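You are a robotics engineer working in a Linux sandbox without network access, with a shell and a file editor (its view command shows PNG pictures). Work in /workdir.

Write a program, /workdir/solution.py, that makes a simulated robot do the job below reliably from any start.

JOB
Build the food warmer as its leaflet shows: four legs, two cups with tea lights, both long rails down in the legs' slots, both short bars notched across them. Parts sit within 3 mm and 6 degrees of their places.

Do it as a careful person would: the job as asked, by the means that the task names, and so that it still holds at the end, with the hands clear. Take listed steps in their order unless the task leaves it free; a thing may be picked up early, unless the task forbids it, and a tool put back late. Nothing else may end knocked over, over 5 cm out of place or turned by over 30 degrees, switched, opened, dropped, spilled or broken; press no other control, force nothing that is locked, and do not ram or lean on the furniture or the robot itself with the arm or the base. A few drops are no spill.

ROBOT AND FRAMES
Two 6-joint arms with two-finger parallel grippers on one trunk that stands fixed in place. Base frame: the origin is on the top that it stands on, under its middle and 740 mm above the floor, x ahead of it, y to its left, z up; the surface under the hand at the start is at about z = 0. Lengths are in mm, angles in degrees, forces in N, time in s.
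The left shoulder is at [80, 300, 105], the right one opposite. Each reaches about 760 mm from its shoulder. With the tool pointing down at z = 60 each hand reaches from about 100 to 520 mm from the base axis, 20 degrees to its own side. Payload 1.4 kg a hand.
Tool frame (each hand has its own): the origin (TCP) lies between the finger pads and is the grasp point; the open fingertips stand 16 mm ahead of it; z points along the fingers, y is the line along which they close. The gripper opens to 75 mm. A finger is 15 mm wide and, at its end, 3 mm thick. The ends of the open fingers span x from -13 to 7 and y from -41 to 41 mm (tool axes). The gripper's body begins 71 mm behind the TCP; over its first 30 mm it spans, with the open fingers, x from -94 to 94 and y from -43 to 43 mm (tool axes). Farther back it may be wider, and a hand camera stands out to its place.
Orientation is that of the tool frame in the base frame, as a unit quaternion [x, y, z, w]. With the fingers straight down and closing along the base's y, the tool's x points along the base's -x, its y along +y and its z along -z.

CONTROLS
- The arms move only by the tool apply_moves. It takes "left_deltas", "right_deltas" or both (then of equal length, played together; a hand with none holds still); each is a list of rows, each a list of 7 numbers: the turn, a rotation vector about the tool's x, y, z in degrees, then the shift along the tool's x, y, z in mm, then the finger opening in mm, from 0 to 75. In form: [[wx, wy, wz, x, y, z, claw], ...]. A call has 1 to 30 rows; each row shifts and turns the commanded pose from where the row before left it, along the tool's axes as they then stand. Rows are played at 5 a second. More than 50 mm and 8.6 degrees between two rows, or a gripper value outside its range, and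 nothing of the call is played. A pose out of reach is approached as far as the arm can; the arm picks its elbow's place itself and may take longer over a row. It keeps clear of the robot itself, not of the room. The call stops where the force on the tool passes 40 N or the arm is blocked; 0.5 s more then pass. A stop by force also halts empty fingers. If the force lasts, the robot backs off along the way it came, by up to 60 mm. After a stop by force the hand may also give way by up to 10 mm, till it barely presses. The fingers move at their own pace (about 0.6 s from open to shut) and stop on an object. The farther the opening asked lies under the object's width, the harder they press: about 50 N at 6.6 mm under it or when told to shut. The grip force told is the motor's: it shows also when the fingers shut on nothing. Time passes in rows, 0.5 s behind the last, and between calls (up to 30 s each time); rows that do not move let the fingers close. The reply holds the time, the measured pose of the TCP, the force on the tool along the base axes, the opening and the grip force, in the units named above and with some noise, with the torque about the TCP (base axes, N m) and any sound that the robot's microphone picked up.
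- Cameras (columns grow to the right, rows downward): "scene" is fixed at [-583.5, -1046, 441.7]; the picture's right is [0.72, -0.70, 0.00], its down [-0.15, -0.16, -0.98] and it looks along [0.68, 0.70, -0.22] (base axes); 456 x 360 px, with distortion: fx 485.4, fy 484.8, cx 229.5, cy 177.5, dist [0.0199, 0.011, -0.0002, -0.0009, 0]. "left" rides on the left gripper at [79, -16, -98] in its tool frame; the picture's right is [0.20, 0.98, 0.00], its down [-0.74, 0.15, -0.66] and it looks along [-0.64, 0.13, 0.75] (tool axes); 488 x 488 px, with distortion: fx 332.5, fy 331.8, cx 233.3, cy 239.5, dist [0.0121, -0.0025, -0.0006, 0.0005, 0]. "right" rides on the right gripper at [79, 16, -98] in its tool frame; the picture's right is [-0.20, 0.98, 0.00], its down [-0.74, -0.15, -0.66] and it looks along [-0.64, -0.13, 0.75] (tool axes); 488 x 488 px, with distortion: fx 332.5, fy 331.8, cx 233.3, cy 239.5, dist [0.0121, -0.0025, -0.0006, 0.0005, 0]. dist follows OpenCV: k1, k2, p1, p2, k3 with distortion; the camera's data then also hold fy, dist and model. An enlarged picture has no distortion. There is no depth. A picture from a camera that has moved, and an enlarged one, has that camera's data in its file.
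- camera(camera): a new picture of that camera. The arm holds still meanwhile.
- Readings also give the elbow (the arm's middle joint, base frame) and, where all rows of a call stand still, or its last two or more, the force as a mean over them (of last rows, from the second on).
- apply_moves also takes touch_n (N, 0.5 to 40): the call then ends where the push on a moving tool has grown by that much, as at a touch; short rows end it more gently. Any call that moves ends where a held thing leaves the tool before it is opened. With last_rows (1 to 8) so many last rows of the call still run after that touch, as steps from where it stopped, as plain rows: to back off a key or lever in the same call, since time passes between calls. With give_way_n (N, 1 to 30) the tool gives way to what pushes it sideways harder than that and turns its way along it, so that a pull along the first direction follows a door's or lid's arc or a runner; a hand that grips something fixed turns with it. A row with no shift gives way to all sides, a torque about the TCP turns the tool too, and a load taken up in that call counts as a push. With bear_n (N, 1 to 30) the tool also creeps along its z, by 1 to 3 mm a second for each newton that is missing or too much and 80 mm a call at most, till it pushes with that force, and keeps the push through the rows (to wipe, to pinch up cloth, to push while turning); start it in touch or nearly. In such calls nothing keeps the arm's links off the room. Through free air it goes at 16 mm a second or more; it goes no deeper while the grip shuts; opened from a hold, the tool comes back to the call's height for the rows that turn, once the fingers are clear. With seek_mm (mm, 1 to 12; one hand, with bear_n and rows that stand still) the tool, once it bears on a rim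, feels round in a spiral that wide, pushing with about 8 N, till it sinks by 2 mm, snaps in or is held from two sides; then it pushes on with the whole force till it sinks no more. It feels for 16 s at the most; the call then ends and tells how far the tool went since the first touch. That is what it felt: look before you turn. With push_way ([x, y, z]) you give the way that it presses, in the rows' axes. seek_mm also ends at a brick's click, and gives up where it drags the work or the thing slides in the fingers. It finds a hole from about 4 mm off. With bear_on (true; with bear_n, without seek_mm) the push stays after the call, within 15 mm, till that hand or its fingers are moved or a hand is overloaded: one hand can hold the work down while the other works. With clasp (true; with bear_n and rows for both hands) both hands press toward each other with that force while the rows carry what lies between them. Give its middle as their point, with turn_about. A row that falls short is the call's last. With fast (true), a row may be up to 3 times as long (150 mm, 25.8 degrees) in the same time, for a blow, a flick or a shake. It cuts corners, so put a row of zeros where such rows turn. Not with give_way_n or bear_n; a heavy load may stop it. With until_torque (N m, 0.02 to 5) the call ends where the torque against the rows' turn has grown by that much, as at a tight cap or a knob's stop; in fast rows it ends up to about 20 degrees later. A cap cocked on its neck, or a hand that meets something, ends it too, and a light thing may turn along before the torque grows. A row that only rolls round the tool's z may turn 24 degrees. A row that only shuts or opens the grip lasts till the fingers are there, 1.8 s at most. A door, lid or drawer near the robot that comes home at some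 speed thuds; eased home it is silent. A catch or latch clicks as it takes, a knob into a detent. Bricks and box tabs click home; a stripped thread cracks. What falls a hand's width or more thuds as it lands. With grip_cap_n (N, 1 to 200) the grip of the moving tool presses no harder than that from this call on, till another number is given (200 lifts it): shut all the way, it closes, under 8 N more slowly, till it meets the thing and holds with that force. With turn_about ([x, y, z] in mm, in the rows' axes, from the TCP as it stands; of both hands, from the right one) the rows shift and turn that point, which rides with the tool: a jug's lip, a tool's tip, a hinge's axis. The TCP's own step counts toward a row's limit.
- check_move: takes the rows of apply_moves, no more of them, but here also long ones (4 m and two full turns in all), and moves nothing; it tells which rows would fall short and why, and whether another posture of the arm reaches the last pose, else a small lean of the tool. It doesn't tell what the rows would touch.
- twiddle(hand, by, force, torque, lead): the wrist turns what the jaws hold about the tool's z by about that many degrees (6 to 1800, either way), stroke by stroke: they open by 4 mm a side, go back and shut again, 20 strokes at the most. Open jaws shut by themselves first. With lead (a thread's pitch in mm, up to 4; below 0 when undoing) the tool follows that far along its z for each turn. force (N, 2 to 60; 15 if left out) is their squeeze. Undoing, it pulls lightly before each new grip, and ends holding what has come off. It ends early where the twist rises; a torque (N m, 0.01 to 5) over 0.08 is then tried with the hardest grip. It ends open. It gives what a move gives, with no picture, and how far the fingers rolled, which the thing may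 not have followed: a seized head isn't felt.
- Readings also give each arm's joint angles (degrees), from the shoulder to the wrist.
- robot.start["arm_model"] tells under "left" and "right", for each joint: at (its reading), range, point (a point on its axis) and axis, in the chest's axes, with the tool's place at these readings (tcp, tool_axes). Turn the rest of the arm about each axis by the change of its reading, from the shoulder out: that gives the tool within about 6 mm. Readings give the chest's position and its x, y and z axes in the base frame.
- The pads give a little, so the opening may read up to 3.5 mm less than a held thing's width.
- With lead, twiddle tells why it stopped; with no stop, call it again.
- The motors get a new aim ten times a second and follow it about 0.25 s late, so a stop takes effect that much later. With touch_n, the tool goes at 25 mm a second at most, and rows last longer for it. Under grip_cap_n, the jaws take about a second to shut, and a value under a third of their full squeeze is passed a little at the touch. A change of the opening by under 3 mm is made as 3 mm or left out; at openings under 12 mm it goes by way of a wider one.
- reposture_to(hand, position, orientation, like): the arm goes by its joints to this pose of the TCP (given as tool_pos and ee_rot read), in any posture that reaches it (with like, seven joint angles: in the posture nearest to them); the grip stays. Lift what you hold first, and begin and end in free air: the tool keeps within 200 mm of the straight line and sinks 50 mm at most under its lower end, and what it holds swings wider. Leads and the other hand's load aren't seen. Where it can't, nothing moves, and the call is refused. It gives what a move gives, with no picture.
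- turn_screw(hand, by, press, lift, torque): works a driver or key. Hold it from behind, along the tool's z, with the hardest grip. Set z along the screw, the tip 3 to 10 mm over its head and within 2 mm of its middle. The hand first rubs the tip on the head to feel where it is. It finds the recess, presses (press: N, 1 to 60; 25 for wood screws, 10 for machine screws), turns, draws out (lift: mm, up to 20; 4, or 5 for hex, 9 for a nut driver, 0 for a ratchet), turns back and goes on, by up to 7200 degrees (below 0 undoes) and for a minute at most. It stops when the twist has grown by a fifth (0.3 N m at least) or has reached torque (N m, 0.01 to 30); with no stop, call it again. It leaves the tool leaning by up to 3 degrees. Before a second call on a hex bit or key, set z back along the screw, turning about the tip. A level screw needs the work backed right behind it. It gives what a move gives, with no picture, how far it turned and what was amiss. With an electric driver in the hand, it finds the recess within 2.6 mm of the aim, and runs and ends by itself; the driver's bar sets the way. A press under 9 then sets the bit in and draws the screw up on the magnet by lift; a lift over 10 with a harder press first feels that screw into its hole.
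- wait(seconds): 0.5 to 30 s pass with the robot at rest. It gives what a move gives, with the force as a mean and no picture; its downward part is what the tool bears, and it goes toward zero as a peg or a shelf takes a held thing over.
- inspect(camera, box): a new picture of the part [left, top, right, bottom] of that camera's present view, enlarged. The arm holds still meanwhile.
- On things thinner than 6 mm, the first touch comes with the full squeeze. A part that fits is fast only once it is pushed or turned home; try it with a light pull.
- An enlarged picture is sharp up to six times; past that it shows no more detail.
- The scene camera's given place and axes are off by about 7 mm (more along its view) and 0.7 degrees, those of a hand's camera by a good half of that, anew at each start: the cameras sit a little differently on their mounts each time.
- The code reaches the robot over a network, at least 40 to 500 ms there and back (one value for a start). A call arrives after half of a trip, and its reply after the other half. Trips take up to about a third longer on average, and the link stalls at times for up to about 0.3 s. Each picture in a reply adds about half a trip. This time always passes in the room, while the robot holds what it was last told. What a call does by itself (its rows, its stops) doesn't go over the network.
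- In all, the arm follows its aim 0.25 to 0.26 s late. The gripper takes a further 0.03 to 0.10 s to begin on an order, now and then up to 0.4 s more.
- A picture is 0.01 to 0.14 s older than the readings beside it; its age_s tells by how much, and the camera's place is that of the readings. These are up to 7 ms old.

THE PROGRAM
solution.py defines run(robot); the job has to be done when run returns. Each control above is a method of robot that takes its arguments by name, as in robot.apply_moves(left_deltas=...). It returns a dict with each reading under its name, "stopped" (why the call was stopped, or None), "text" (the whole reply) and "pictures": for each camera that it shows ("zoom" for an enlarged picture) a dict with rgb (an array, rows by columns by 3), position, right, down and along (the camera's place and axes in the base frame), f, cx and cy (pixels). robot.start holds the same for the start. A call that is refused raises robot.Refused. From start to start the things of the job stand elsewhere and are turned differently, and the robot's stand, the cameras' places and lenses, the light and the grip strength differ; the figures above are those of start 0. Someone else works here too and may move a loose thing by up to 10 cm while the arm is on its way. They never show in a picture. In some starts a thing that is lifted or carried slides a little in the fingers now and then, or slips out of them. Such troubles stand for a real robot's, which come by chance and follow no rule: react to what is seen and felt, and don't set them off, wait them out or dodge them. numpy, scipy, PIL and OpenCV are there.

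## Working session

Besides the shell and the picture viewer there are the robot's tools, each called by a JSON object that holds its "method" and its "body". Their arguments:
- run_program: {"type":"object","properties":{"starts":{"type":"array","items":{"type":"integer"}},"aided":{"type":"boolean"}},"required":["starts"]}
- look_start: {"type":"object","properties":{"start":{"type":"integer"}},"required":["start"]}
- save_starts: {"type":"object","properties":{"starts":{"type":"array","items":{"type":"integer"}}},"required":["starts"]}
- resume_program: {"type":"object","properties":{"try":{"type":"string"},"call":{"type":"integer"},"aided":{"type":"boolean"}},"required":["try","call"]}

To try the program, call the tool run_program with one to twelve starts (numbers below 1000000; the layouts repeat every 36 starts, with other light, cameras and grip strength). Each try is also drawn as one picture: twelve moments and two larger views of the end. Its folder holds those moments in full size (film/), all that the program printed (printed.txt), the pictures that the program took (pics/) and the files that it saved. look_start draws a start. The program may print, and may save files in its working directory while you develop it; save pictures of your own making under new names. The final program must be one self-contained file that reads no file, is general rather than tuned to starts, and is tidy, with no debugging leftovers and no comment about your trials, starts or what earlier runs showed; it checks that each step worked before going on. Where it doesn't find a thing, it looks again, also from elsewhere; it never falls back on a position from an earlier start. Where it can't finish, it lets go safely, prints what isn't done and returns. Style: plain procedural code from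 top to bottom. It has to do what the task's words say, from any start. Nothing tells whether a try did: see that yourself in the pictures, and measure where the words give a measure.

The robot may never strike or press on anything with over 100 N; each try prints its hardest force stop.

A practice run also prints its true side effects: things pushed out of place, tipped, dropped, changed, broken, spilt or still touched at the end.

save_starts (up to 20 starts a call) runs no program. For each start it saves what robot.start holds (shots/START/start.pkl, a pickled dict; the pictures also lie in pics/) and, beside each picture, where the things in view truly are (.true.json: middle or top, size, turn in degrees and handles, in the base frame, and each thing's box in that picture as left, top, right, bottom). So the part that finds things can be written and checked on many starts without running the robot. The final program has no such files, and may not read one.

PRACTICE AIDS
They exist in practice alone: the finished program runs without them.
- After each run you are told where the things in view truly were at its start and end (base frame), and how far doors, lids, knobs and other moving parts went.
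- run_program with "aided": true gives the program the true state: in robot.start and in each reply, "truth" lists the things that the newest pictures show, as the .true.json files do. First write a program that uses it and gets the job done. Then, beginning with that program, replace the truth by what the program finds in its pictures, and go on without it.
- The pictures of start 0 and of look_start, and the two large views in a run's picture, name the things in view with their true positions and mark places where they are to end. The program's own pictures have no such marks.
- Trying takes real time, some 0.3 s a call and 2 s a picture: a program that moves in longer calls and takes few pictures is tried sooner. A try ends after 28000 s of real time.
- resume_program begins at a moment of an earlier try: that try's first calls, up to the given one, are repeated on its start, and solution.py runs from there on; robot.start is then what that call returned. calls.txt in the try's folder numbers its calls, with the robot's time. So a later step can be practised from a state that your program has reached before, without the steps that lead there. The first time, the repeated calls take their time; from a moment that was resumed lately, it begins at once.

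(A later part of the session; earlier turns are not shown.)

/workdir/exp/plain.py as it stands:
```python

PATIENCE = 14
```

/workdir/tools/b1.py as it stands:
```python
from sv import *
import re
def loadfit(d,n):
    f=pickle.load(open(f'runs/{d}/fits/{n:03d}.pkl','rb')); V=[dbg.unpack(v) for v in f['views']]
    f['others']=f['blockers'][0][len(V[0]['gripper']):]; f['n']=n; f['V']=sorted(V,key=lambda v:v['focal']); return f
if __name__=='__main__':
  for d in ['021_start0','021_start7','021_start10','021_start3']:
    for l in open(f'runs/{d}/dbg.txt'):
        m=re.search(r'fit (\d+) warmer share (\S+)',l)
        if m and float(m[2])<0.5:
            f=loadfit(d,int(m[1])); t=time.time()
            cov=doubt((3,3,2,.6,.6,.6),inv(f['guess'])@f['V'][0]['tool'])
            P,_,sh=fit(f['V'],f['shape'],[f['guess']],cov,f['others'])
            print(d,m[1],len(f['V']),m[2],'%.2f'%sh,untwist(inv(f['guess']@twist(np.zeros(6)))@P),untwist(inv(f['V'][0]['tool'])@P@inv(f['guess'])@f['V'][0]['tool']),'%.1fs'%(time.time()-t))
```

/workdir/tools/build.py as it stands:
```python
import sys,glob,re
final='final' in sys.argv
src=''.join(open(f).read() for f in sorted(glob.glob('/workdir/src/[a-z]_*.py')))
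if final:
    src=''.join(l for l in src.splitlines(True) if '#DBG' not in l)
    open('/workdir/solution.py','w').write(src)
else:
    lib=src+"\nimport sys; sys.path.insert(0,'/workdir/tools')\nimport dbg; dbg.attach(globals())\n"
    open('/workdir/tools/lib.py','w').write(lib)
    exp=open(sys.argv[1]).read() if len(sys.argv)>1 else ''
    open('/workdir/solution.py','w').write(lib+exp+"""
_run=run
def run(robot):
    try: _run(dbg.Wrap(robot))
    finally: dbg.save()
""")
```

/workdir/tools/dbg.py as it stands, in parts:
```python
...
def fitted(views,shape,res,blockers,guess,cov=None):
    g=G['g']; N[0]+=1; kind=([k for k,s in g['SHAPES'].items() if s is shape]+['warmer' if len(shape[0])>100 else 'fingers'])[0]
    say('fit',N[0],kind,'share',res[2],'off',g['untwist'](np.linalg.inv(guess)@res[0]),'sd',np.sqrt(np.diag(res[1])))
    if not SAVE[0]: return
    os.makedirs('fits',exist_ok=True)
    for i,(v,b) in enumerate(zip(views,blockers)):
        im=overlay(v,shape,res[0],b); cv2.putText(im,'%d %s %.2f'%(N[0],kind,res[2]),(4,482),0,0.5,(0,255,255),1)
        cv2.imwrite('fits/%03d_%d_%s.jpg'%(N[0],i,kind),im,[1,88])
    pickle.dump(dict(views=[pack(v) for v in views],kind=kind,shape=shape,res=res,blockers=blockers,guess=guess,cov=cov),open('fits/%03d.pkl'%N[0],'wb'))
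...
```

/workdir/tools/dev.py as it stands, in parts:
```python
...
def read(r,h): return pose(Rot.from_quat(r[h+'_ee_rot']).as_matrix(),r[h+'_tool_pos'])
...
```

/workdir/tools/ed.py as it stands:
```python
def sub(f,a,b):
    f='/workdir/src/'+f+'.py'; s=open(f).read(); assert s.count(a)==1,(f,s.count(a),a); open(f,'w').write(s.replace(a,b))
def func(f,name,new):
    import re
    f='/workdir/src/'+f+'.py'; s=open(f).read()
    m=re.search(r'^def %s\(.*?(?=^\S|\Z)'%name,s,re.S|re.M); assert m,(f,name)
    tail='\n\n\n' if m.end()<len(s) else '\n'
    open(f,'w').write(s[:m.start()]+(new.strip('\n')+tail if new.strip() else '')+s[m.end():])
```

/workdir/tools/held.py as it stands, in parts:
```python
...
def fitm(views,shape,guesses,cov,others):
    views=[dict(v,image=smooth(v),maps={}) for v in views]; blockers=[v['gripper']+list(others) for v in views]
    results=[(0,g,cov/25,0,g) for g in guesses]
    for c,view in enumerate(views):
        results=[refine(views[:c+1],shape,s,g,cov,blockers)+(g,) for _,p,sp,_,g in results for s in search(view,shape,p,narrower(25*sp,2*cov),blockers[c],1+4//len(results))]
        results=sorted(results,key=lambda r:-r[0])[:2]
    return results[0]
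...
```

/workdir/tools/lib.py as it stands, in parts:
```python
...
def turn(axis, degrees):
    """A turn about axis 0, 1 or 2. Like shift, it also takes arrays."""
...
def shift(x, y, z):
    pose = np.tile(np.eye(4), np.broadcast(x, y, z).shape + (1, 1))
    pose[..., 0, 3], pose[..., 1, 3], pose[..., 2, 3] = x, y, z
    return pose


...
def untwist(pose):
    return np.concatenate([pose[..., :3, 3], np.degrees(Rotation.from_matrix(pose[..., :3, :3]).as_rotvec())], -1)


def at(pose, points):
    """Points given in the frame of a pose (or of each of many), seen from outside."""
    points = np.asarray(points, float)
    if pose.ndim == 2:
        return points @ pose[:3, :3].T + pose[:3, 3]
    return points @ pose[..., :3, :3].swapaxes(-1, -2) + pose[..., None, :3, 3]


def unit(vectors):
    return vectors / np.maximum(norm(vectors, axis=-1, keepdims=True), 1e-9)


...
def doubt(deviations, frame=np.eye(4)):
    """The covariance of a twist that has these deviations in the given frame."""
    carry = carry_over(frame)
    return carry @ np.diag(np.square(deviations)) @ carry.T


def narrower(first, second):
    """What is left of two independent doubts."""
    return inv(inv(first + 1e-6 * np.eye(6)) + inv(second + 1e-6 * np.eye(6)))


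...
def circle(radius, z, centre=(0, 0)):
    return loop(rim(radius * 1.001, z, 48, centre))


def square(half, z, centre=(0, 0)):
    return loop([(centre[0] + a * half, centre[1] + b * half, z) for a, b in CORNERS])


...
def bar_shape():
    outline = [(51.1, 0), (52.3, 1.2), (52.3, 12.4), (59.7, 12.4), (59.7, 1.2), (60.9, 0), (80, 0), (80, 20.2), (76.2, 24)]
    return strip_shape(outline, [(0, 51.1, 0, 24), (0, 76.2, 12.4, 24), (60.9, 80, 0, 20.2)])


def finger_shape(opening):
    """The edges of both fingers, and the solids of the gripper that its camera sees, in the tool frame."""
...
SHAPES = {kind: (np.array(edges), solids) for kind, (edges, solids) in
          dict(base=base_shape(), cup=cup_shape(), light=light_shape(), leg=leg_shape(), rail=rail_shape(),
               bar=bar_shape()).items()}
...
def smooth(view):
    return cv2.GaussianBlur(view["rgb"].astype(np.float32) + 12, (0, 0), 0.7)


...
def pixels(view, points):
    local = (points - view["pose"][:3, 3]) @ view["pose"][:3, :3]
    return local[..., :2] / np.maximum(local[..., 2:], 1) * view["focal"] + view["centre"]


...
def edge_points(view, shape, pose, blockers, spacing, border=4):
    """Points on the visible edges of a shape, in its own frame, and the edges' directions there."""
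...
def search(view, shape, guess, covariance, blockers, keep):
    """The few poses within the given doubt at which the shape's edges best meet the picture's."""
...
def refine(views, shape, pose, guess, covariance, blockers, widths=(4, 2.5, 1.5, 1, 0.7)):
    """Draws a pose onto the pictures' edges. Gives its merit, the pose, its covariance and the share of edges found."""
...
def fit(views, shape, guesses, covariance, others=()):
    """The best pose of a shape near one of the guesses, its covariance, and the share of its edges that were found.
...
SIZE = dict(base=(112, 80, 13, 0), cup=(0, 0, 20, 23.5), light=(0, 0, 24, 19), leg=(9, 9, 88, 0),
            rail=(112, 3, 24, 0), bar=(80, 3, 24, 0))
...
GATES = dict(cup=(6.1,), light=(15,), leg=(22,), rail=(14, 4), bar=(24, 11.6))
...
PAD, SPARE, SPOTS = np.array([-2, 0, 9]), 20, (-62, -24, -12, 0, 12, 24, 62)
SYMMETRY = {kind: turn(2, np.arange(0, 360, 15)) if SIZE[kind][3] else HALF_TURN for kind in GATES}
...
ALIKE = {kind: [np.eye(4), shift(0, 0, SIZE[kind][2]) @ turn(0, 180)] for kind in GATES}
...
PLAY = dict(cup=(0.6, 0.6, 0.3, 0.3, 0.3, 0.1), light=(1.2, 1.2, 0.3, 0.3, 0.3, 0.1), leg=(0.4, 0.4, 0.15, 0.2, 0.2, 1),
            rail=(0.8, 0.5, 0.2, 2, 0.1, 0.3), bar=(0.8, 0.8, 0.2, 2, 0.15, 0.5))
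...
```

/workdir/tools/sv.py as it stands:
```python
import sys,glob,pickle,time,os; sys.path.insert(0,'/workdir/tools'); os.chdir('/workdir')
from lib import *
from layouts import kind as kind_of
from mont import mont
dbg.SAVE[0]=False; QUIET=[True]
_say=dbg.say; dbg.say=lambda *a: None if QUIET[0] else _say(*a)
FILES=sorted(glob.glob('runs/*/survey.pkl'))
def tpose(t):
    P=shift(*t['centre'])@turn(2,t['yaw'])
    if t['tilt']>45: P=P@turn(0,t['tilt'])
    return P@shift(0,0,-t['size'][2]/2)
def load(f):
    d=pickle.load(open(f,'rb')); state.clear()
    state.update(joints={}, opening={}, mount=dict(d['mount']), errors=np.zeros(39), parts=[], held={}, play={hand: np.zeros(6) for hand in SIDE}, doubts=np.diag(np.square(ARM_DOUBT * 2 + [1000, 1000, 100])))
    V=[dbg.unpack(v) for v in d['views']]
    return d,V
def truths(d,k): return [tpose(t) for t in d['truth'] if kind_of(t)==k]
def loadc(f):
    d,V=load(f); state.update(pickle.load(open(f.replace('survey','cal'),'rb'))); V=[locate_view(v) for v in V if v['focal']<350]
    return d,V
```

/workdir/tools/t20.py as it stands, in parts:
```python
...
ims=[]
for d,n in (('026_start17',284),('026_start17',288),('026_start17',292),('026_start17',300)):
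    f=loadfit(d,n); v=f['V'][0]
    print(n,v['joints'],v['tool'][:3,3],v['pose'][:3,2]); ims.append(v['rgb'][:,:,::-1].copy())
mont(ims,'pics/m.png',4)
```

```bash
cd /workdir; grep -h "fingers share" runs/026_start8/dbg.txt runs/026_start17/dbg.txt runs/026_start1/dbg.txt runs/026_start19/dbg.txt| cut -c1-150; cat > tools/t21.py <<'E'
from held import *
ims=[]
for d,n in (('026_start8',321),('026_start8',333),('026_start1',339),('026_start19',331),('026_start19',348),('026_start9',265)):
    f=loadfit(d,n); v=f['V'][-1]; im=v['rgb'][:,:,::-1].astype(float); im=(255*(im/255)**0.6).astype(np.uint8)
    k=2; im=cv2.resize(im,None,fx=k,fy=k,interpolation=cv2.INTER_CUBIC)
    def draw(shape,pose,bl,col):
        P,D=edge_points(v,shape,pose,bl,9)
        for u in (pixels(v,at(pose,P))+0.5)*k-0.5: cv2.circle(im,(int(u[0]*16),int(u[1]*16)),14,col,-1,cv2.LINE_AA,4)
    draw(finger_shape(v['opening']),v['tool'],[],(255,255,0)); draw(SHAPES['leg'],f['res'][0],v['gripper'],(0,255,0))
    ims.append(im[:,230:760])
cv2.imwrite('pics/m.png',np.vstack([np.hstack(ims[:3]),np.hstack(ims[3:])]))
E
python tools/t21.py
```

```text
[ 52   69s] fit 1 fingers share 0.89 off [ 0.45 -3.56  1.76  0.58  0.28  0.13] sd [0.07 0.04 0.14 0.06 0.1  0.07]
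[ 52   70s] fit 2 fingers share 0.85 off [-2.25  0.03 -1.62 -0.01 -0.46  0.18] sd [0.07 0.04 0.13 0.06 0.09 0.07]
[ 52   64s] fit 1 fingers share 0.94 off [ 1.86  1.25  5.24 -0.03  0.37  0.03] sd [0.07 0.04 0.15 0.06 0.09 0.07]
[ 52   66s] fit 2 fingers share 0.83 off [-5.07  1.8   0.23  0.3  -0.39 -0.18] sd [0.07 0.04 0.14 0.06 0.1  0.07]
[ 52   62s] fit 1 fingers share 0.90 off [ 8.84 -2.86 -3.09  0.09  0.5   0.47] sd [0.06 0.04 0.12 0.06 0.08 0.06]
[ 52   63s] fit 2 fingers share 0.87 off [4.9  2.67 0.63 0.1  0.33 0.18] sd [0.06 0.04 0.13 0.06 0.09 0.07]
[ 52   70s] fit 1 fingers share 0.90 off [-4.24 -4.15 -0.25  0.34 -0.25  0.45] sd [0.07 0.04 0.14 0.06 0.1  0.07]
[ 52   71s] fit 2 fingers share 0.84 off [-0.11  0.83  3.42  0.61 -0.27  0.36] sd [0.07 0.04 0.14 0.06 0.1  0.07]
```

View /workdir/pics/m.png

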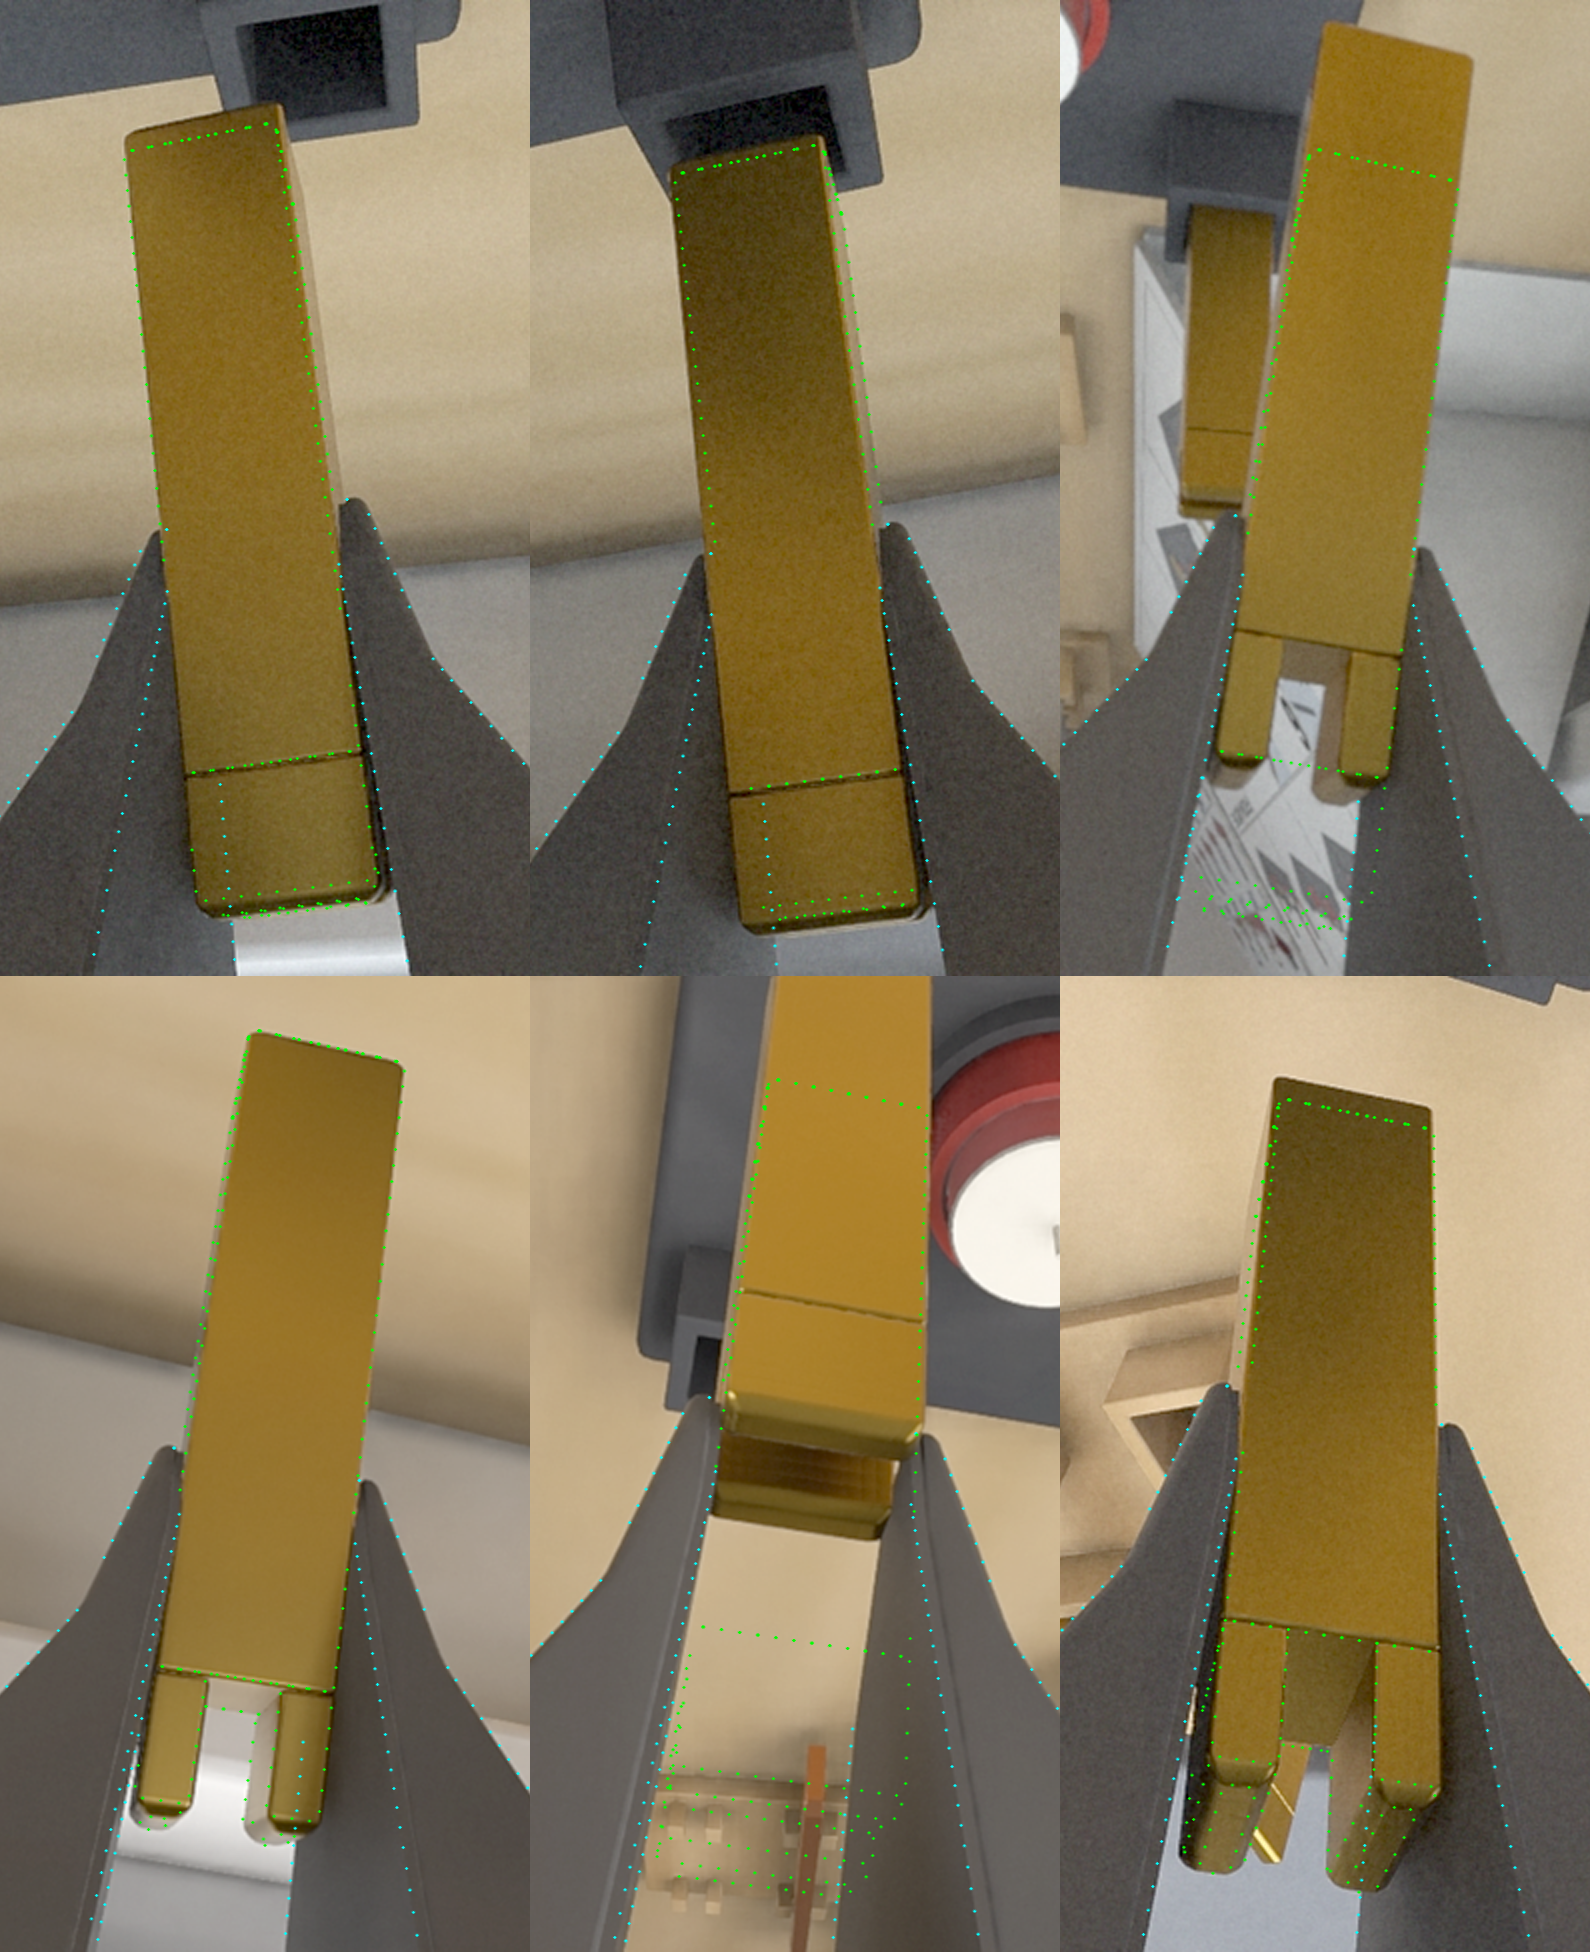

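```bash
cd /workdir; cat > tools/t22.py <<'E'
from held import *
def allheld(name,kinds):
    """first fit of every see_held"""
    L=open('runs/%s/dbg.txt'%name).readlines(); out=[]; held=None; prev=None
    for l in L:
        if 'gripped' in l: held=l.split('gripped ')[1].split()[0]; prev=None
        if 'CHECK' in l or "held []" in l: held=None
        m=re.search(r'fit (\d+) (\w+) share',l)
        if m:
            if held==m[2] and prev!=m[2] and held in kinds: out.append((int(m[1]),m[2]))
            prev=m[2]
    return out
def brute(f,k,cov,slid,pads,n=60,wide=1):
    R=np.random.default_rng(1); views=[dict(v,image=smooth(v),maps={}) for v in f['V']]; bl=[v['gripper']+list(f['others']) for v in views]
    res=[]
    for i in range(n):
        x,z,a=R.normal(size=3)*(2.5,2.5,3.5)*wide
        s=pads@shift(x,0,z)@turn(1,a)@slid
        res.append(refine(views,SHAPES[k],s,f['guess'],cov,bl))
    return sorted(res,key=lambda r:-r[0])
if __name__=='__main__':
  for name in sys.argv[1:]:
    for n,k in allheld(name,['leg'])[::2]:
        f=loadfit(name,n); v=f['V'][0]; pads=v['tool']@shift(*PAD); slid=inv(pads)@f['guess']
        if norm(slid[:3,3])>120 or len(f['V'])<2 or f['cov'] is None: continue
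        cov=doubt((1.5,0.3,1.5,0.4,2,0.4),inv(slid))
        if abs(np.trace(f['cov'])-np.trace(cov))>0.5*np.trace(cov): continue
        a=fitm(f['V'],SHAPES[k],[f['guess']],cov,f['others']); t=time.time()
        b=brute(f,k,cov,slid,pads,30); hits=sum(r[0]>b[0][0]-8 for r in b); b=b[0]
        print(name,n,v['hand'][0],'now %3.0f %.2f'%(a[0],a[3]),untwist(inv(pads)@a[1]@inv(slid)).round(1),'brute %3.0f %.2f'%(b[0],b[3]),untwist(inv(pads)@b[1]@inv(slid)).round(1),hits,'tip',(b[1][:3,3]-a[1][:3,3]).round(1),'!!'*int(b[0]>a[0]+15),flush=True)
E
(python tools/t22.py 026_start8 026_start17 026_start22 > /tmp/a.txt &  python tools/t22.py 026_start9 026_start1 > /tmp/b.txt; wait); cat /tmp/a.txt /tmp/b.txt | sed 's/026_start//' | sed 's/  */ /g' | awk '/!!/{print} END{print NR}'
```

```text
8 340 r now 170 0.65 [-0.2 -0.2 0.3 -0.9 -2.3 -0.2] brute 194 0.71 [-0.3 -0.1 0.4 -0.8 0.2 -0.1] 1 tip [-2.4 0.1 -0.3] !!
8 356 r now 141 0.64 [ 1.2 -0.3 -0.1 -1. -1.7 -0. ] brute 183 0.67 [ 1.3 -0.1 0.4 -0.9 0.6 -0.1] 3 tip [-2. 0.1 -0.7] !!
8 367 r now 70 0.48 [-0.7 0.2 0.6 0.1 0.5 -0.9] brute 150 0.60 [ 0.2 -0.1 1.3 -0.8 2.9 -0.3] 2 tip [-2.5 0.8 -1.3] !!
8 375 r now 147 0.55 [ 0.2 -0.6 -0.2 -0.3 0.4 -0.8] brute 193 0.61 [-0. -0.6 0.2 -0.2 2. -0.7] 1 tip [-1.6 0.1 -0.5] !!
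8 381 r now 158 0.57 [-0. -0.6 0. -0.2 0.2 -0.7] brute 194 0.62 [-0.2 -0.6 0.4 -0.1 1.3 -0.7] 1 tip [-1. 0. -0.4] !!
9 265 l now 182 0.54 [-1. 0.5 -0.3 0.5 1. 0.2] brute 317 0.71 [ 0.1 0.1 -0.9 1. 2.2 0.2] 1 tip [-0.3 -2.4 0.6] !!
9 270 l now 294 0.68 [ 0.6 0. -0.5 0.9 -0.6 0.2] brute 320 0.71 [ 0.8 0. -0.7 0.8 -0.7 0.1] 2 tip [-0. -0.1 0.1] !!
9 340 l now 282 0.71 [-0.9 -0. 2. -0.3 1.2 -0. ] brute 387 0.84 [-0.1 -0.1 1.4 -0.4 1.7 0.3] 2 tip [-1.3 0.7 0.4] !!
1 339 l now 85 0.50 [ 0.4 0. -0.4 -1.5 -1.9 -0.6] brute 148 0.51 [ 1.1 -0.3 0.1 0.1 1.6 0.7] 2 tip [-0.8 3.7 -1. ] !!
1 391 l now 190 0.59 [ 0.4 0.1 1.6 0.6 -0.7 0.3] brute 294 0.72 [ 2.2 -0.2 -0. 0.4 1. 0.1] 1 tip [-4.1 -0.1 0.3] !!
62
```

```bash
cd /workdir; cat > tools/t23.py <<'E'
from t22 import *
import lib
def fitv(views,shape,guesses,cov,others,keep=5,fresh=0,widths=(4,2.5,1.5,1,0.7),polish=0):
    views=[dict(v,image=smooth(v),maps={}) for v in views]; blockers=[v['gripper']+list(others) for v in views]
    results=[(0,g,cov/25,0,g) for g in guesses]
    for c,view in enumerate(views):
        starts=[(s,g) for _,p,sp,_,g in results for s in search(view,shape,p,narrower(25*sp,2*cov),blockers[c],1+4//len(results))]
        if c and fresh: starts+=[(s,results[0][4]) for s in search(view,shape,results[0][1],cov,blockers[c],fresh)]
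        results=[refine(views[:c+1],shape,s,g,cov,blockers,widths if c else (4,2.5,1.5,1,0.7))+(g,) for s,g in starts]
        results=sorted(results,key=lambda r:-r[0])[:2]
    return results[0]
VAR={'A':{}, 'B5':dict(fresh=5),'B5w':dict(fresh=5,widths=(2.5,1.5,1,0.7)),'B5n':dict(fresh=5,widths=(1.5,1,0.7,0.7)),'B10w':dict(fresh=10,widths=(2.5,1.5,1,0.7))}
def cases(names,kinds,step=2):
  for name in names:
    for n,k in allheld(name,kinds)[::step]:
        f=loadfit(name,n); v=f['V'][0]; pads=v['tool']@shift(*PAD); slid=inv(pads)@f['guess']
        if norm(slid[:3,3])>120 or len(f['V'])<2 or f['cov'] is None: continue
        cov=doubt((1.5,0.3,1.5,0.4,2,0.4),inv(slid))
        if abs(np.trace(f['cov'])-np.trace(cov))>0.5*np.trace(cov): continue
        yield name,n,k,f,cov,pads,slid
if __name__=='__main__':
    for name,n,k,f,cov,pads,slid in cases(sys.argv[1:],['leg']):
        out=[]
        for key,o in VAR.items():
            t=time.time(); r=fitv(f['V'],SHAPES[k],[f['guess']],cov,f['others'],**o); out.append((r[0],time.time()-t))
        print(name[4:],n,*['%4.0f'%o[0] for o in out],'t',*['%.1f'%o[1] for o in out],flush=True)
E
(python tools/t23.py 026_start8 026_start17 026_start22 > /tmp/a.txt &  python tools/t23.py 026_start9 026_start1 > /tmp/b.txt; wait); cat /tmp/a.txt /tmp/b.txt | python -c "
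import sys,numpy as np
R=[l.split() for l in sys.stdin]; M=np.array([[float(x) for x in r[2:r.index('t')]] for r in R]); T=np.array([[float(x) for x in r[r.index('t')+1:]] for r in R])
for r,m in zip(R,M):
    if np.ptp(m)>15: print(*r[:r.index('t')])
print((M<M.max(1,keepdims=True)-15).sum(0),(M.max(1,keepdims=True)-M).mean(0),T.mean(0))"
```

```text
start8 330 221 221 230 241 230
start8 335 117 118 121 157 121
start8 340 170 170 207 206 207
start8 356 141 141 199 200 199
start8 361 172 178 182 189 182
start8 367 70 79 189 203 189
start8 375 147 152 196 194 196
start8 381 158 158 198 195 198
start8 447 222 222 220 190 220
start22 296 258 258 243 265 243
start9 265 182 225 318 317 318
start9 270 294 313 313 315 313
start9 340 282 388 388 387 388
start9 366 209 214 218 232 218
start1 391 190 205 294 293 294
start1 411 236 239 296 292 296
start1 446 203 203 203 220 203
start1 452 211 211 210 235 210
[16 13  4  1  4] [16.74193548 12.5         4.24193548  2.53225806  4.24193548] [0.32096774 0.47903226 0.4483871  0.43548387 0.44354839]
```

```bash
cd /workdir; cat > tools/t24.py <<'E'
from t22 import *
W,M,N,X=(4,2.5,1.5,1,0.7),(2.5,1.5,1,0.7),(1.5,1,0.7,0.7),(1,0.7,0.7,0.7)
def fitv(views,shape,guesses,cov,others,fresh=0,w0=(W,),w1=(W,),wf=(N,)):
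    views=[dict(v,image=smooth(v),maps={}) for v in views]; blockers=[v['gripper']+list(others) for v in views]
    results=[(0,g,cov/25,0,g) for g in guesses]
    for c,view in enumerate(views):
        starts=[(s,g,w) for _,p,sp,_,g in results for s in search(view,shape,p,narrower(25*sp,2*cov),blockers[c],1+4//len(results)) for w in (w1 if c else w0)]
        if c and fresh: starts+=[(s,results[0][4],w) for s in search(view,shape,results[0][1],narrower(cov,400*results[0][2]),blockers[c],fresh) for w in wf]
        results=[refine(views[:c+1],shape,s,g,cov,blockers,w)+(g,) for s,g,w in starts]
        results=sorted(results,key=lambda r:-r[0])[:2]
    return results[0]
VAR={'A':{}, 'WN':dict(w1=(N,)),'NN':dict(w0=(N,),w1=(N,)),'MN':dict(w0=(M,),w1=(N,)),'WNf':dict(w1=(N,),fresh=5),'NNf':dict(w0=(N,),w1=(N,),fresh=5),'both':dict(w0=(W,N),w1=(W,N)),'bothf':dict(w0=(W,N),w1=(W,N),fresh=5),'XX':dict(w0=(X,),w1=(X,))}
if __name__=='__main__':
  R=np.random.default_rng(int(sys.argv[1]))
  for name in sys.argv[2:]:
    fs=sorted(glob.glob('runs/%s/fits/*.pkl'%name)); L=open('runs/%s/dbg.txt'%name).read(); first=int(re.search(r'fit (\d+)',L[L.index('CK'):])[1])
    for n in R.permutation(np.arange(first,len(fs)))[:45]:
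        f=loadfit(name,n)
        if f['res'][2]<0.35 or f['cov'] is None: continue
        out=[]
        for key,o in VAR.items():
            t=time.time(); r=fitv(f['V'],f['shape'],[f['guess']],f['cov'],f['others'],**o); out.append((r[0],time.time()-t))
        print(name[4:],n,f['kind'],len(f['V']),*['%4.0f'%o[0] for o in out],'t',*['%.1f'%o[1] for o in out],flush=True)
E
cat > tools/sum24.py <<'E'
import sys,numpy as np
np.set_printoptions(precision=1,suppress=True,linewidth=200)
R=[l.split() for l in sys.stdin]; M=np.array([[float(x) for x in r[4:r.index('t')]] for r in R]); T=np.array([[float(x) for x in r[r.index('t')+1:]] for r in R]); K=np.array([r[2]+r[3] for r in R])
for k in sorted(set(K)):
    m=M[K==k]; b=m.max(1,keepdims=True); print('%-8s %3d'%(k,len(m)),(m<b-np.maximum(10,0.05*b)).sum(0),(100*(b-m)/np.maximum(b,50)).mean(0))
print(T.mean(0))
E
(timeout 570 python tools/t24.py 0 026_start8 026_start18 026_start22 > /tmp/a.txt & timeout 570 python tools/t24.py 1 026_start9 026_start1 026_start19 > /tmp/b.txt; wait); echo A WN NN MN WNf NNf both bothf XX; cat /tmp/a.txt /tmp/b.txt | python tools/sum24.py
```

```text
A WN NN MN WNf NNf both bothf XX
bar1       4 [0 0 0 0 0 0 0 0 0] [0.5 0.5 2.4 0.5 0.5 2.4 0.2 0.2 1.5]
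bar2      17 [1 1 1 2 1 1 1 1 1] [1.3 1.5 1.8 2.1 1.2 1.5 0.7 0.7 1.7]
cup1       3 [0 0 0 0 0 0 0 0 0] [0.9 0.9 1.3 0.  0.9 1.3 0.9 0.9 1.5]
cup2      17 [1 0 0 0 0 0 0 0 0] [0.7 0.3 0.3 0.3 0.2 0.2 0.2 0.1 0.1]
leg1      39 [0 0 0 0 0 0 0 0 0] [1.7 1.7 1.9 2.3 1.7 1.9 0.5 0.5 2.3]
leg2      76 [26  6  3  8  5  1  2  1 10] [7.3 1.9 1.7 2.1 1.4 1.1 0.6 0.4 2.9]
light1     6 [0 0 0 0 0 0 0 0 0] [1.2 1.2 1.  2.3 1.2 1.  0.7 0.7 1.4]
light2    11 [0 0 0 0 0 0 0 0 0] [0.2 0.2 0.2 0.3 0.1 0.1 0.1 0.  0.2]
rail1      3 [0 0 0 0 0 0 0 0 0] [0.  0.  0.3 0.  0.  0.3 0.  0.  0. ]
rail2     10 [0 0 0 0 0 0 0 0 0] [0.4 0.9 1.1 0.7 0.8 0.9 0.3 0.3 0.9]
warmer2   70 [3 2 2 1 1 1 1 0 1] [1.6 1.2 1.2 1.1 0.6 0.6 0.6 0.1 0.8]
[0.3 0.3 0.3 0.3 0.4 0.4 0.6 0.7 0.3]
```

```bash
cd /workdir; python - <<'E'
s=open('tools/t24.py').read()
s=s.replace("if __name__=='__main__':","""def fitp(views,shape,guesses,cov,others,pairs):
    views=[dict(v,image=smooth(v),maps={}) for v in views]; blockers=[v['gripper']+list(others) for v in views]
    results=[(0,g,cov/25,0,g) for g in guesses]
    for c,view in enumerate(views):
        results=[refine(views[:c+1],shape,s,g,cov,blockers,w)+(g,) for _,p,sp,_,g in results for k,ws in pairs for s in search(view,shape,p,narrower(k*sp,2*cov),blockers[c],1+4//len(results)) for w in ws]
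        results=sorted(results,key=lambda r:-r[0])[:2]
    return results[0]
fit0=fitv
def fitv(*a,pairs=None,**o): return fitp(*a,pairs) if pairs else fit0(*a,**o)
N3=(1.5,1,0.7)
VAR={'bothf':VAR['bothf'],'1':dict(pairs=[(25,[W]),(400,[N3])]),'2':dict(pairs=[(25,[N3]),(400,[N3])]),'3':dict(pairs=[(25,[N3]),(400,[W])]),'4':dict(pairs=[(100,[W,N3])]),'5':dict(pairs=[(100,[N3])])}
if __name__=='__main__':""")
open('tools/t25.py','w').write(s)
E
(timeout 570 python tools/t25.py 0 026_start8 026_start18 026_start22 > /tmp/a.txt & timeout 570 python tools/t25.py 1 026_start9 026_start1 026_start19 > /tmp/b.txt; wait); cat /tmp/a.txt /tmp/b.txt | python tools/sum24.py
```

```text
bar1       4 [0 0 0 0 0 0] [0.3 0.3 1.1 0.3 0.3 0.3]
bar2      17 [0 0 0 0 0 0] [0.7 0.8 1.  0.7 0.7 1.1]
cup1       3 [0 0 0 0 0 0] [0.9 0.5 0.  0.  0.4 1.2]
cup2      17 [0 0 0 0 0 0] [0.1 0.4 0.4 0.4 0.4 0.5]
leg1      39 [3 1 2 2 1 1] [3.9 1.6 2.2 3.  2.1 3. ]
leg2      76 [ 2  6  4  5  7 14] [0.9 1.8 1.6 1.7 2.1 3.5]
light1     6 [0 0 0 0 0 0] [0.7 1.2 1.4 1.6 0.5 0.8]
light2    11 [0 0 0 0 0 0] [0.1 0.1 0.1 0.1 0.1 0.4]
rail1      3 [0 0 0 0 0 0] [0.3 0.3 0.  0.  0.3 0.6]
rail2     10 [0 0 0 0 0 1] [0.1 0.1 0.4 0.4 0.2 0.8]
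warmer2   70 [0 0 0 1 0 2] [0.3 0.4 0.5 0.9 0.5 1.6]
[0.7 0.8 0.7 0.7 0.6 0.3]
```

```bash
cd /workdir; python - <<'E'
import sys; sys.path.insert(0,'tools')
from ed import sub,func
sub('b_models','''    """The short edges count several times over, since they tell the distance better than the rounded long ones."""
    edges, solids = 4 * square(8.78, 2) + 2 * square(8.78, 73.9),''','''    edges, solids = square(8.78, 2) + 2 * square(8.78, 73.9),''')
sub('b_models','''               bar=bar_shape()).items()}
''','''               bar=bar_shape()).items()}
# The foot of a held leg counts several times over, since it has to meet the socket.
HELD_SHAPES = dict(SHAPES, leg=(np.r_[SHAPES["leg"][0], 3 * square(8.78, 2)], SHAPES["leg"][1]))
''')
sub('c_fit','def refine(views, shape, pose, guess, covariance, blockers, widths=(4, 2.5, 1.5, 1, 0.7)):','def refine(views, shape, pose, guess, covariance, blockers, widths):')
sub('c_fit','''        results = [refine(views[:count + 1], shape, start, guess, covariance, blockers) + (guess,)
                   for _, pose, spread, _, guess in results
                   for start in search(view, shape, pose, narrower(25 * spread, 2 * covariance), blockers[count], 1 + 4 // len(results))]
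''','''        results = [refine(views[:count + 1], shape, start, guess, covariance, blockers, widths) + (guess,)
                   for _, pose, spread, _, guess in results
                   for scope, widths in ((25, FINE), (400, FINE if count else COARSE))
                   for start in search(view, shape, pose, narrower(scope * spread, 2 * covariance), blockers[count], 1 + 4 // len(results))]
''')
sub('c_fit','''def make_view(''','''# From how many pixels away edges attract, in the rounds of a fit.
COARSE, FINE = (4, 2.5, 1.5, 1, 0.7), (1.5, 1, 0.7)


def make_view(''')
sub('i_look','fit(views, SHAPES[kind], [pads @ slid]','fit(views, HELD_SHAPES[kind], [pads @ slid]')
sub('i_look','moved_share = fit(views, SHAPES[kind], guesses','moved_share = fit(views, HELD_SHAPES[kind], guesses')
E
grep -n "refine(" src/*.py; sed -i "s/for k,s in g\['SHAPES'\].items() if s is shape\]/for k,s in list(g['SHAPES'].items())+list(g['HELD_SHAPES'].items()) if s is shape]/" tools/dbg.py; grep -c HELD_SHAPES tools/dbg.py; python tools/build.py exp/plain.py; grep -h -A1 "CHECK" runs/02[24]_*/dbg.txt runs/023*/dbg.txt| grep -B1 "does not sit" | cut -c1-150; grep -c CHECK runs/02[246]_*/dbg.txt | awk -F: '{s+=$2} END{print s}'
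```

```text
src/c_fit.py:153:def refine(views, shape, pose, guess, covariance, blockers, widths):
src/c_fit.py:184:        results = [refine(views[:count + 1], shape, start, guess, covariance, blockers, widths) + (guess,)
1
[395  674s] CHECK leg 0.65 [ 0.64 -0.67 -0.43  0.05 -0.04 -0.26] free 0.78 [ 0.56  3.3  -3.02  0.76  0.09  0.03]
[395  674s] TROUBLE a leg does not sit in its place
--
[198  381s] CHECK light 0.63 [ 0.27 -1.75  0.56 -0.04 -0.25 -0.  ] free 0.85 [   0.85    2.08    4.43    1.18    1.22 -135.31]
[198  381s] TROUBLE a light does not sit in its place
--
[185  487s] CHECK light 0.49 [-0.4  -1.39  0.06 -0.17 -0.62 -0.  ] free 0.77 [   0.91    2.2     5.24    2.5     0.98 -135.04]
[185  487s] TROUBLE a light does not sit in its place
--
[378  834s] CHECK leg 0.64 [-0.12 -0.09 -0.51 -0.24  0.02  0.3 ] free 0.78 [  -0.3    -3.28   -2.01   -0.22   -1.37 -179.91]
[378  834s] TROUBLE a leg does not sit in its place
--
[544  707s] CHECK rail 0.25 [0.47 1.15 0.13 1.13 0.01 0.  ] free 0.31 [ 0.68 -0.52 14.92  5.6   1.07  1.38]
[544  707s] TROUBLE a rail does not sit in its place
520
```

```bash
cd /workdir; cat > tools/t26.py <<'E'
from b1 import *
import glob
def checks(name):
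    L=open('runs/%s/dbg.txt'%name).readlines()
    for i,l in enumerate(L):
        if 'CHECK' in l:
            k=l.split('CHECK ')[1].split()[0]; n=int(re.search(r'fit (\d+)',L[i-2])[1]); yield n,k,l
def study(f,k,seat):
    V,others=f['V'],f['others']
    cov=doubt(PLAY[k])+doubt((0.4,0.4,0.4,0,0,0))
    p0,_,s0=fit(V,SHAPES[k],[seat],cov,others)
    guesses=[seat@shift(0,0,g) for g in GATES[k]]+[seat@o for o in ALIKE[k]]
    p1,_,s1=fit(V,SHAPES[k],guesses,doubt((2,2,2,3,2,0.1 if SIZE[k][3] else 2)),others)
    return s0,untwist(inv(seat)@p0),s1,inv(seat)@p1
if __name__=='__main__':
    out=[]
    for d in sorted(glob.glob('runs/02[2346]_start*'))[int(sys.argv[1])::2]:
        name=d[5:]
        for j,(n,k,l) in enumerate(checks(name)):
            nxt='does not sit' in open(d+'/dbg.txt').read().split(l)[1][:100]
            if k in('cup','light') and j%4 and not nxt: continue
            f=loadfit(name,n); r=study(f,k,f['guess']); ray=unit(f['guess'][:3,3]-f['V'][0]['pose'][:3,3])@f['guess'][:3,:3]
            out.append((name,n,k,ray,nxt)+r); pickle.dump(out,open('/tmp/judge%s.pkl'%sys.argv[1],'wb'))
E
(python tools/t26.py 0 & python tools/t26.py 1; wait) 2>&1 | tail -5
```

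```text
(no output)
```

```bash
cd /workdir; cat > tools/t27.py <<'E'
from b1 import *
R=pickle.load(open('/tmp/judge0.pkl','rb'))+pickle.load(open('/tmp/judge1.pkl','rb')); print(len(R))
for k in GATES:
    r=[x for x in R if x[2]==k]; d=np.array([x[7]-x[5] for x in r]); print(k,len(r),'s0',np.percentile([x[5] for x in r],[0,5,50]),'d',np.percentile(d,[50,90,95,100]))
    for name,n,_,ray,nxt,s0,o0,s1,P in r:
        P=min((P@s for s in SYMMETRY[k]),key=lambda p:norm(untwist(p)[3:])); o1=untwist(P)
        if s1-s0>0.04 or s0<0.5 or abs(o0[2])>1.5: print('  ',name[:3],name[9:],n,'%.2f'%s0,o0.round(1),'%.2f'%s1,o1.round(1),'ray',ray.round(1),'*'*nxt)
E
python tools/t27.py | sed 's/  */ /g'
```

```text
428
cup 30 s0 [0.72 0.73 0.77] d [0. 0. 0. 0.02]
light 2 s0 [0.52 0.53 0.64] d [0.16 0.23 0.24 0.25]
 022 7 157 0.77 [ 0.2 2.1 3.5 0.7 -0.3 -0. ] 0.85 [ 0.4 3. 4.4 1.2 -0.5 -0. ] ray [-0.1 -0.6 -0.8] *
 024 12 230 0.52 [-0.4 1.3 2.3 0.6 0. -0. ] 0.77 [ 0.9 3.2 5.2 1.4 -1.5 -0. ] ray [-0.2 -0.5 -0.9] *
leg 180 s0 [0.48 0.6 0.69] d [0.01 0.05 0.08 0.16]
 022 0 206 0.64 [-0.3 -0.4 0.9 -0. 0.1 -0.1] 0.69 [-0.9 -0.6 2. -0. -0.5 0.1] ray [ 0.5 0.1 -0.9] 
 024 13 356 0.72 [ 0.2 0.5 0.1 -0. -0.1 -0. ] 0.79 [-0. 2.6 0.9 0.1 -0. 0.7] ray [ 0.1 -0.7 -0.7] 
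 024 15 327 0.74 [ 0.3 -0. 0.5 -0.1 -0.1 -0.6] 0.85 [ 0.3 -3.1 1.9 -0.8 -0. -0.2] ray [-0. 0.6 -0.8] 
 026 17 311 0.67 [-0.2 -0.7 1.8 0.4 -0. -0.6] 0.76 [-2.4 -0.7 2.8 0.6 -0.3 0.2] ray [ 0.7 0.1 -0.7] 
 026 19 308 0.68 [ 0.3 1.1 1.5 -0.3 0.1 -0. ] 0.75 [ 0.3 0.8 2.5 -1.2 0.1 -0. ] ray [ 0. -0.5 -0.8] *
 026 19 383 0.67 [-0.6 -0.2 0.6 0.2 0.2 0.4] 0.74 [-0.8 -1.8 2. 0.2 0.3 -0.1] ray [ 0.1 0.5 -0.9] 
 026 19 386 0.66 [-0.4 -1. 1. 0.1 0. -0.1] 0.72 [-0.5 -1.6 1.9 0.9 0.1 0. ] ray [-0. 0.7 -0.8] *
 026 19 429 0.60 [-0.3 -0.5 0.8 -0.3 0.1 -0.6] 0.71 [-0.6 0.9 3.1 -0.7 0. 0.4] ray [ 0.1 -0.5 -0.9] 
 026 19 435 0.62 [-0.5 0.1 1.2 -0.1 0.2 0. ] 0.70 [-0.7 1.9 2.6 -0.2 0.2 0.4] ray [ 0.1 -0.6 -0.8] *
 026 9 316 0.73 [ 0.2 0. 1. 0.1 -0.2 1.3] 0.78 [ 0.4 2. 3. 0.3 -0.1 0.6] ray [-0.1 -0.5 -0.9] 
 022 10 229 0.61 [-0. 0.3 -0.3 -0.1 0.1 0.3] 0.69 [ 0.2 -2. 0.9 -2. -0.1 0. ] ray [ 0. -0.4 -0.9] 
 024 12 311 0.72 [-0.2 -0.8 -1.6 -0.3 0.1 0.5] 0.73 [-0.2 -1.4 -2.1 -0.4 0.1 0.5] ray [ 0.1 -0.4 -0.9] 
 024 12 335 0.48 [-0.3 -0.3 -0.1 0.2 0.2 -0.3] 0.51 [-2.1 -0.5 -0.5 0.2 1.2 -0.3] ray [-0.5 -0.1 -0.9] 
 024 2 321 0.61 [ 0.5 -0.7 0.9 -0.2 0. 0.9] 0.71 [ 0.8 -2.3 1.9 -1.9 -0.3 0.8] ray [ 0.1 -0.5 -0.9] 
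 024 2 327 0.65 [ 0.2 -0.2 0.8 -0.1 0.1 0.7] 0.73 [-0. 1. 2. -0.3 0.3 0.5] ray [ 0. -0.5 -0.8] 
 024 8 308 0.73 [-0.2 -0.8 0.2 0.1 0.2 -0.1] 0.78 [-0.3 -2.3 0.8 -0.2 0.2 -0.3] ray [ 0.1 0.7 -0.8] 
 026 1 288 0.66 [-0.3 0.6 0.4 -0.1 0.1 0.3] 0.70 [-0.1 1.8 1.3 -0.3 0.1 0. ] ray [-0.1 -0.6 -0.8] *
 026 1 312 0.59 [ 0.6 0.3 0.3 -0.5 -0.1 0.3] 0.66 [ 3.5 -0.4 -0.8 -0.6 -0.5 -0.4] ray [ 0.7 -0.1 -0.7] 
 026 1 361 0.50 [ 0.3 0.2 -0.1 -0.1 0.2 -0.1] 0.65 [ 0.2 1. -0. 0.5 -0.1 90. ] ray [ 0.1 -0.6 -0.8] 
 026 1 364 0.52 [ 0.2 -0.5 -0.6 0. 0.2 0.3] 0.68 [ 0.3 -2.1 -1.2 -0.6 -0.3 -89.6] ray [ 0. -0.6 -0.8] *
 026 1 383 0.51 [ 0.9 -1.2 0.1 0.2 -0.1 -1. ] 0.63 [ 1.1 -3.4 -3.4 -2. -0.4 -0.9] ray [ 0.1 -0.6 -0.8] *
 026 18 306 0.64 [-0.3 -0.7 0.9 -0.3 0. -0. ] 0.70 [-0.1 -1.8 1.7 -1.4 -0.2 0.1] ray [ 0.1 -0.4 -0.9] 
 026 20 346 0.65 [ 0.1 -0. 0.3 -0. 0.2 0.2] 0.70 [-0.2 0.5 1.8 -0.9 0.5 -0.3] ray [-0. -0.5 -0.9] *
rail 106 s0 [0.26 0.64 0.77] d [0. 0.04 0.05 0.12]
 023 6 277 0.31 [ 0.9 1.1 -0.6 -5.4 0.1 -0.1] 0.37 [ 0.5 -2.3 0.7 3.7 5.3 0.7] ray [ 0.8 0.2 -0.6] 
 023 6 280 0.26 [ 0.3 0.8 0.2 1. -0. -0. ] 0.33 [ 3.5 -4.1 16.1 2.3 1.1 1.5] ray [-0.1 0.7 -0.7] *
 024 11 340 0.69 [ 1.3 1.2 -0.5 0.1 -0.1 -0.4] 0.75 [ 3.7 1.4 -1.9 -0.2 -0.6 -0.5] ray [ 0.8 0.1 -0.6] 
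 026 19 473 0.67 [ 0.2 0.6 -0.9 -0.2 -0.2 -0.5] 0.73 [ 3.1 0.4 -2.7 0.1 -0.8 -0.4] ray [ 0.8 -0.1 -0.6] 
 022 10 242 0.62 [-1.3 0.2 -1.2 0.5 -0.3 0.1] 0.71 [ 3.5 0.7 -4.3 -0.1 -1.4 -0.1] ray [ 0.8 0.1 -0.6] 
 022 10 267 0.69 [ 0.4 0.3 -0.8 0.3 -0.3 0.2] 0.73 [ 3.1 0.5 -2.1 -0.1 -0.7 0.1] ray [ 0.8 0.1 -0.5] 
 024 12 431 0.55 [ 1.2 -0.3 -1.7 -0.1 0.2 0.2] 0.62 [-2. -0.6 -3.7 0.2 0.9 0. ] ray [-0.8 -0.1 -0.6] 
 026 18 368 0.68 [ 1.2 0.1 -0.5 -0.2 -0.1 -0. ] 0.73 [ 4.4 -0.1 -2.3 0.2 -0.7 0.1] ray [ 0.8 -0.1 -0.6] 
 026 20 435 0.61 [-0.4 -0.4 -0.5 -0.1 -0.2 -0.1] 0.74 [ 2.7 2. -2.5 5. -0.9 -0.1] ray [ 0.8 0.1 -0.6] 
bar 110 s0 [0.6 0.67 0.78] d [0. 0.04 0.05 0.06]
 026 19 520 0.76 [-1.2 -0.4 -0.8 -0. -0.1 -0.1] 0.82 [-3.7 -0.5 -2.9 0.3 0.7 -0.1] ray [-0.8 -0.1 -0.7] 
 026 19 526 0.81 [ 0.3 -0.8 -0.5 -1.1 -0.1 -0.6] 0.87 [ 1.5 -3.7 -3.2 -0. -0.4 -0.3] ray [ 0. -0.7 -0.7] *
 026 19 541 0.67 [ 0. -0.4 -0.7 -0.2 0. 0.1] 0.73 [ 2.2 -0.7 -4.5 0.4 0.4 0.2] ray [ 0.8 -0.1 -0.7] 
 026 19 544 0.77 [-0.6 -1.9 -1.6 -1.3 -0.1 -0.3] 0.78 [-0.6 -2. -1.7 -1.2 -0.3 -0.1] ray [-0. -0.7 -0.7] 
 026 19 562 0.73 [-0.1 -0.5 -0.6 -0.2 -0. 0.2] 0.77 [ 2. -0.7 -3.7 0.1 -1.8 0.4] ray [ 0.7 -0.1 -0.7] 
 022 7 317 0.83 [-0.5 -0.1 -0.6 1.4 0.3 -1.2] 0.89 [ 0.2 -0.2 -0.4 1.6 2. 0.1] ray [ 0. 0.6 -0.8] 
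 024 2 401 0.74 [ 0.6 0.3 -0.2 0.1 -0. -0.1] 0.78 [ 2.5 -0.1 -3.9 0.7 -2.5 0.3] ray [ 0.7 -0.1 -0.7] 
 026 1 574 0.65 [-0.6 -0.6 -0.9 -0.2 0. -0.1] 0.70 [-4. -0.8 -3.2 0.2 0.7 -0.2] ray [-0.8 -0.1 -0.6] 
 026 1 600 0.74 [-0.4 -2. -1.8 -1.3 -0. 0. ] 0.75 [-0.4 -2.1 -2. -1.2 0. 0. ] ray [-0. -0.6 -0.8] *
 026 1 643 0.71 [ 0.6 -0.6 -0.2 -0.1 -0. -0.3] 0.75 [ 1.7 -0.7 -0.7 0.1 -0.3 -0.3] ray [ 0.9 -0.1 -0.4] 
 026 18 414 0.67 [-1. -0.6 -1. 0.1 -0. 0.1] 0.73 [-3.8 -0.7 -3.4 0.4 0.8 0. ] ray [-0.8 -0.1 -0.6] 
 026 18 436 0.77 [-0.6 -2.2 -1.5 -0.9 0. 0.4] 0.77 [-0.6 -2.3 -1.7 -0.9 0. 0.4] ray [ 0. -0.7 -0.7] 
 026 18 440 0.78 [-0.7 -2.2 -1.8 -1.1 -0.1 0.3] 0.79 [-0.8 -2.3 -2. -1. -0.3 0.6] ray [-0. -0.6 -0.8] *
 026 18 462 0.75 [ 0.3 -2.1 -2. -1.2 0.1 0.5] 0.76 [ 0.3 -2.3 -2.2 -1.2 0.1 0.5] ray [ 0. -0.6 -0.8] *
 026 18 483 0.76 [-1. -1.7 -1.6 -1. 0. 0.6] 0.76 [-1. -1.9 -1.7 -0.9 0.1 0.6] ray [-0.1 -0.7 -0.7] 
 026 20 625 0.74 [ 0.3 -1.3 -0.8 -2.2 0. 0.3] 0.79 [-0.9 -3.7 -3.2 -1. 0.7 -0.4] ray [-0.1 -0.7 -0.7] 
```

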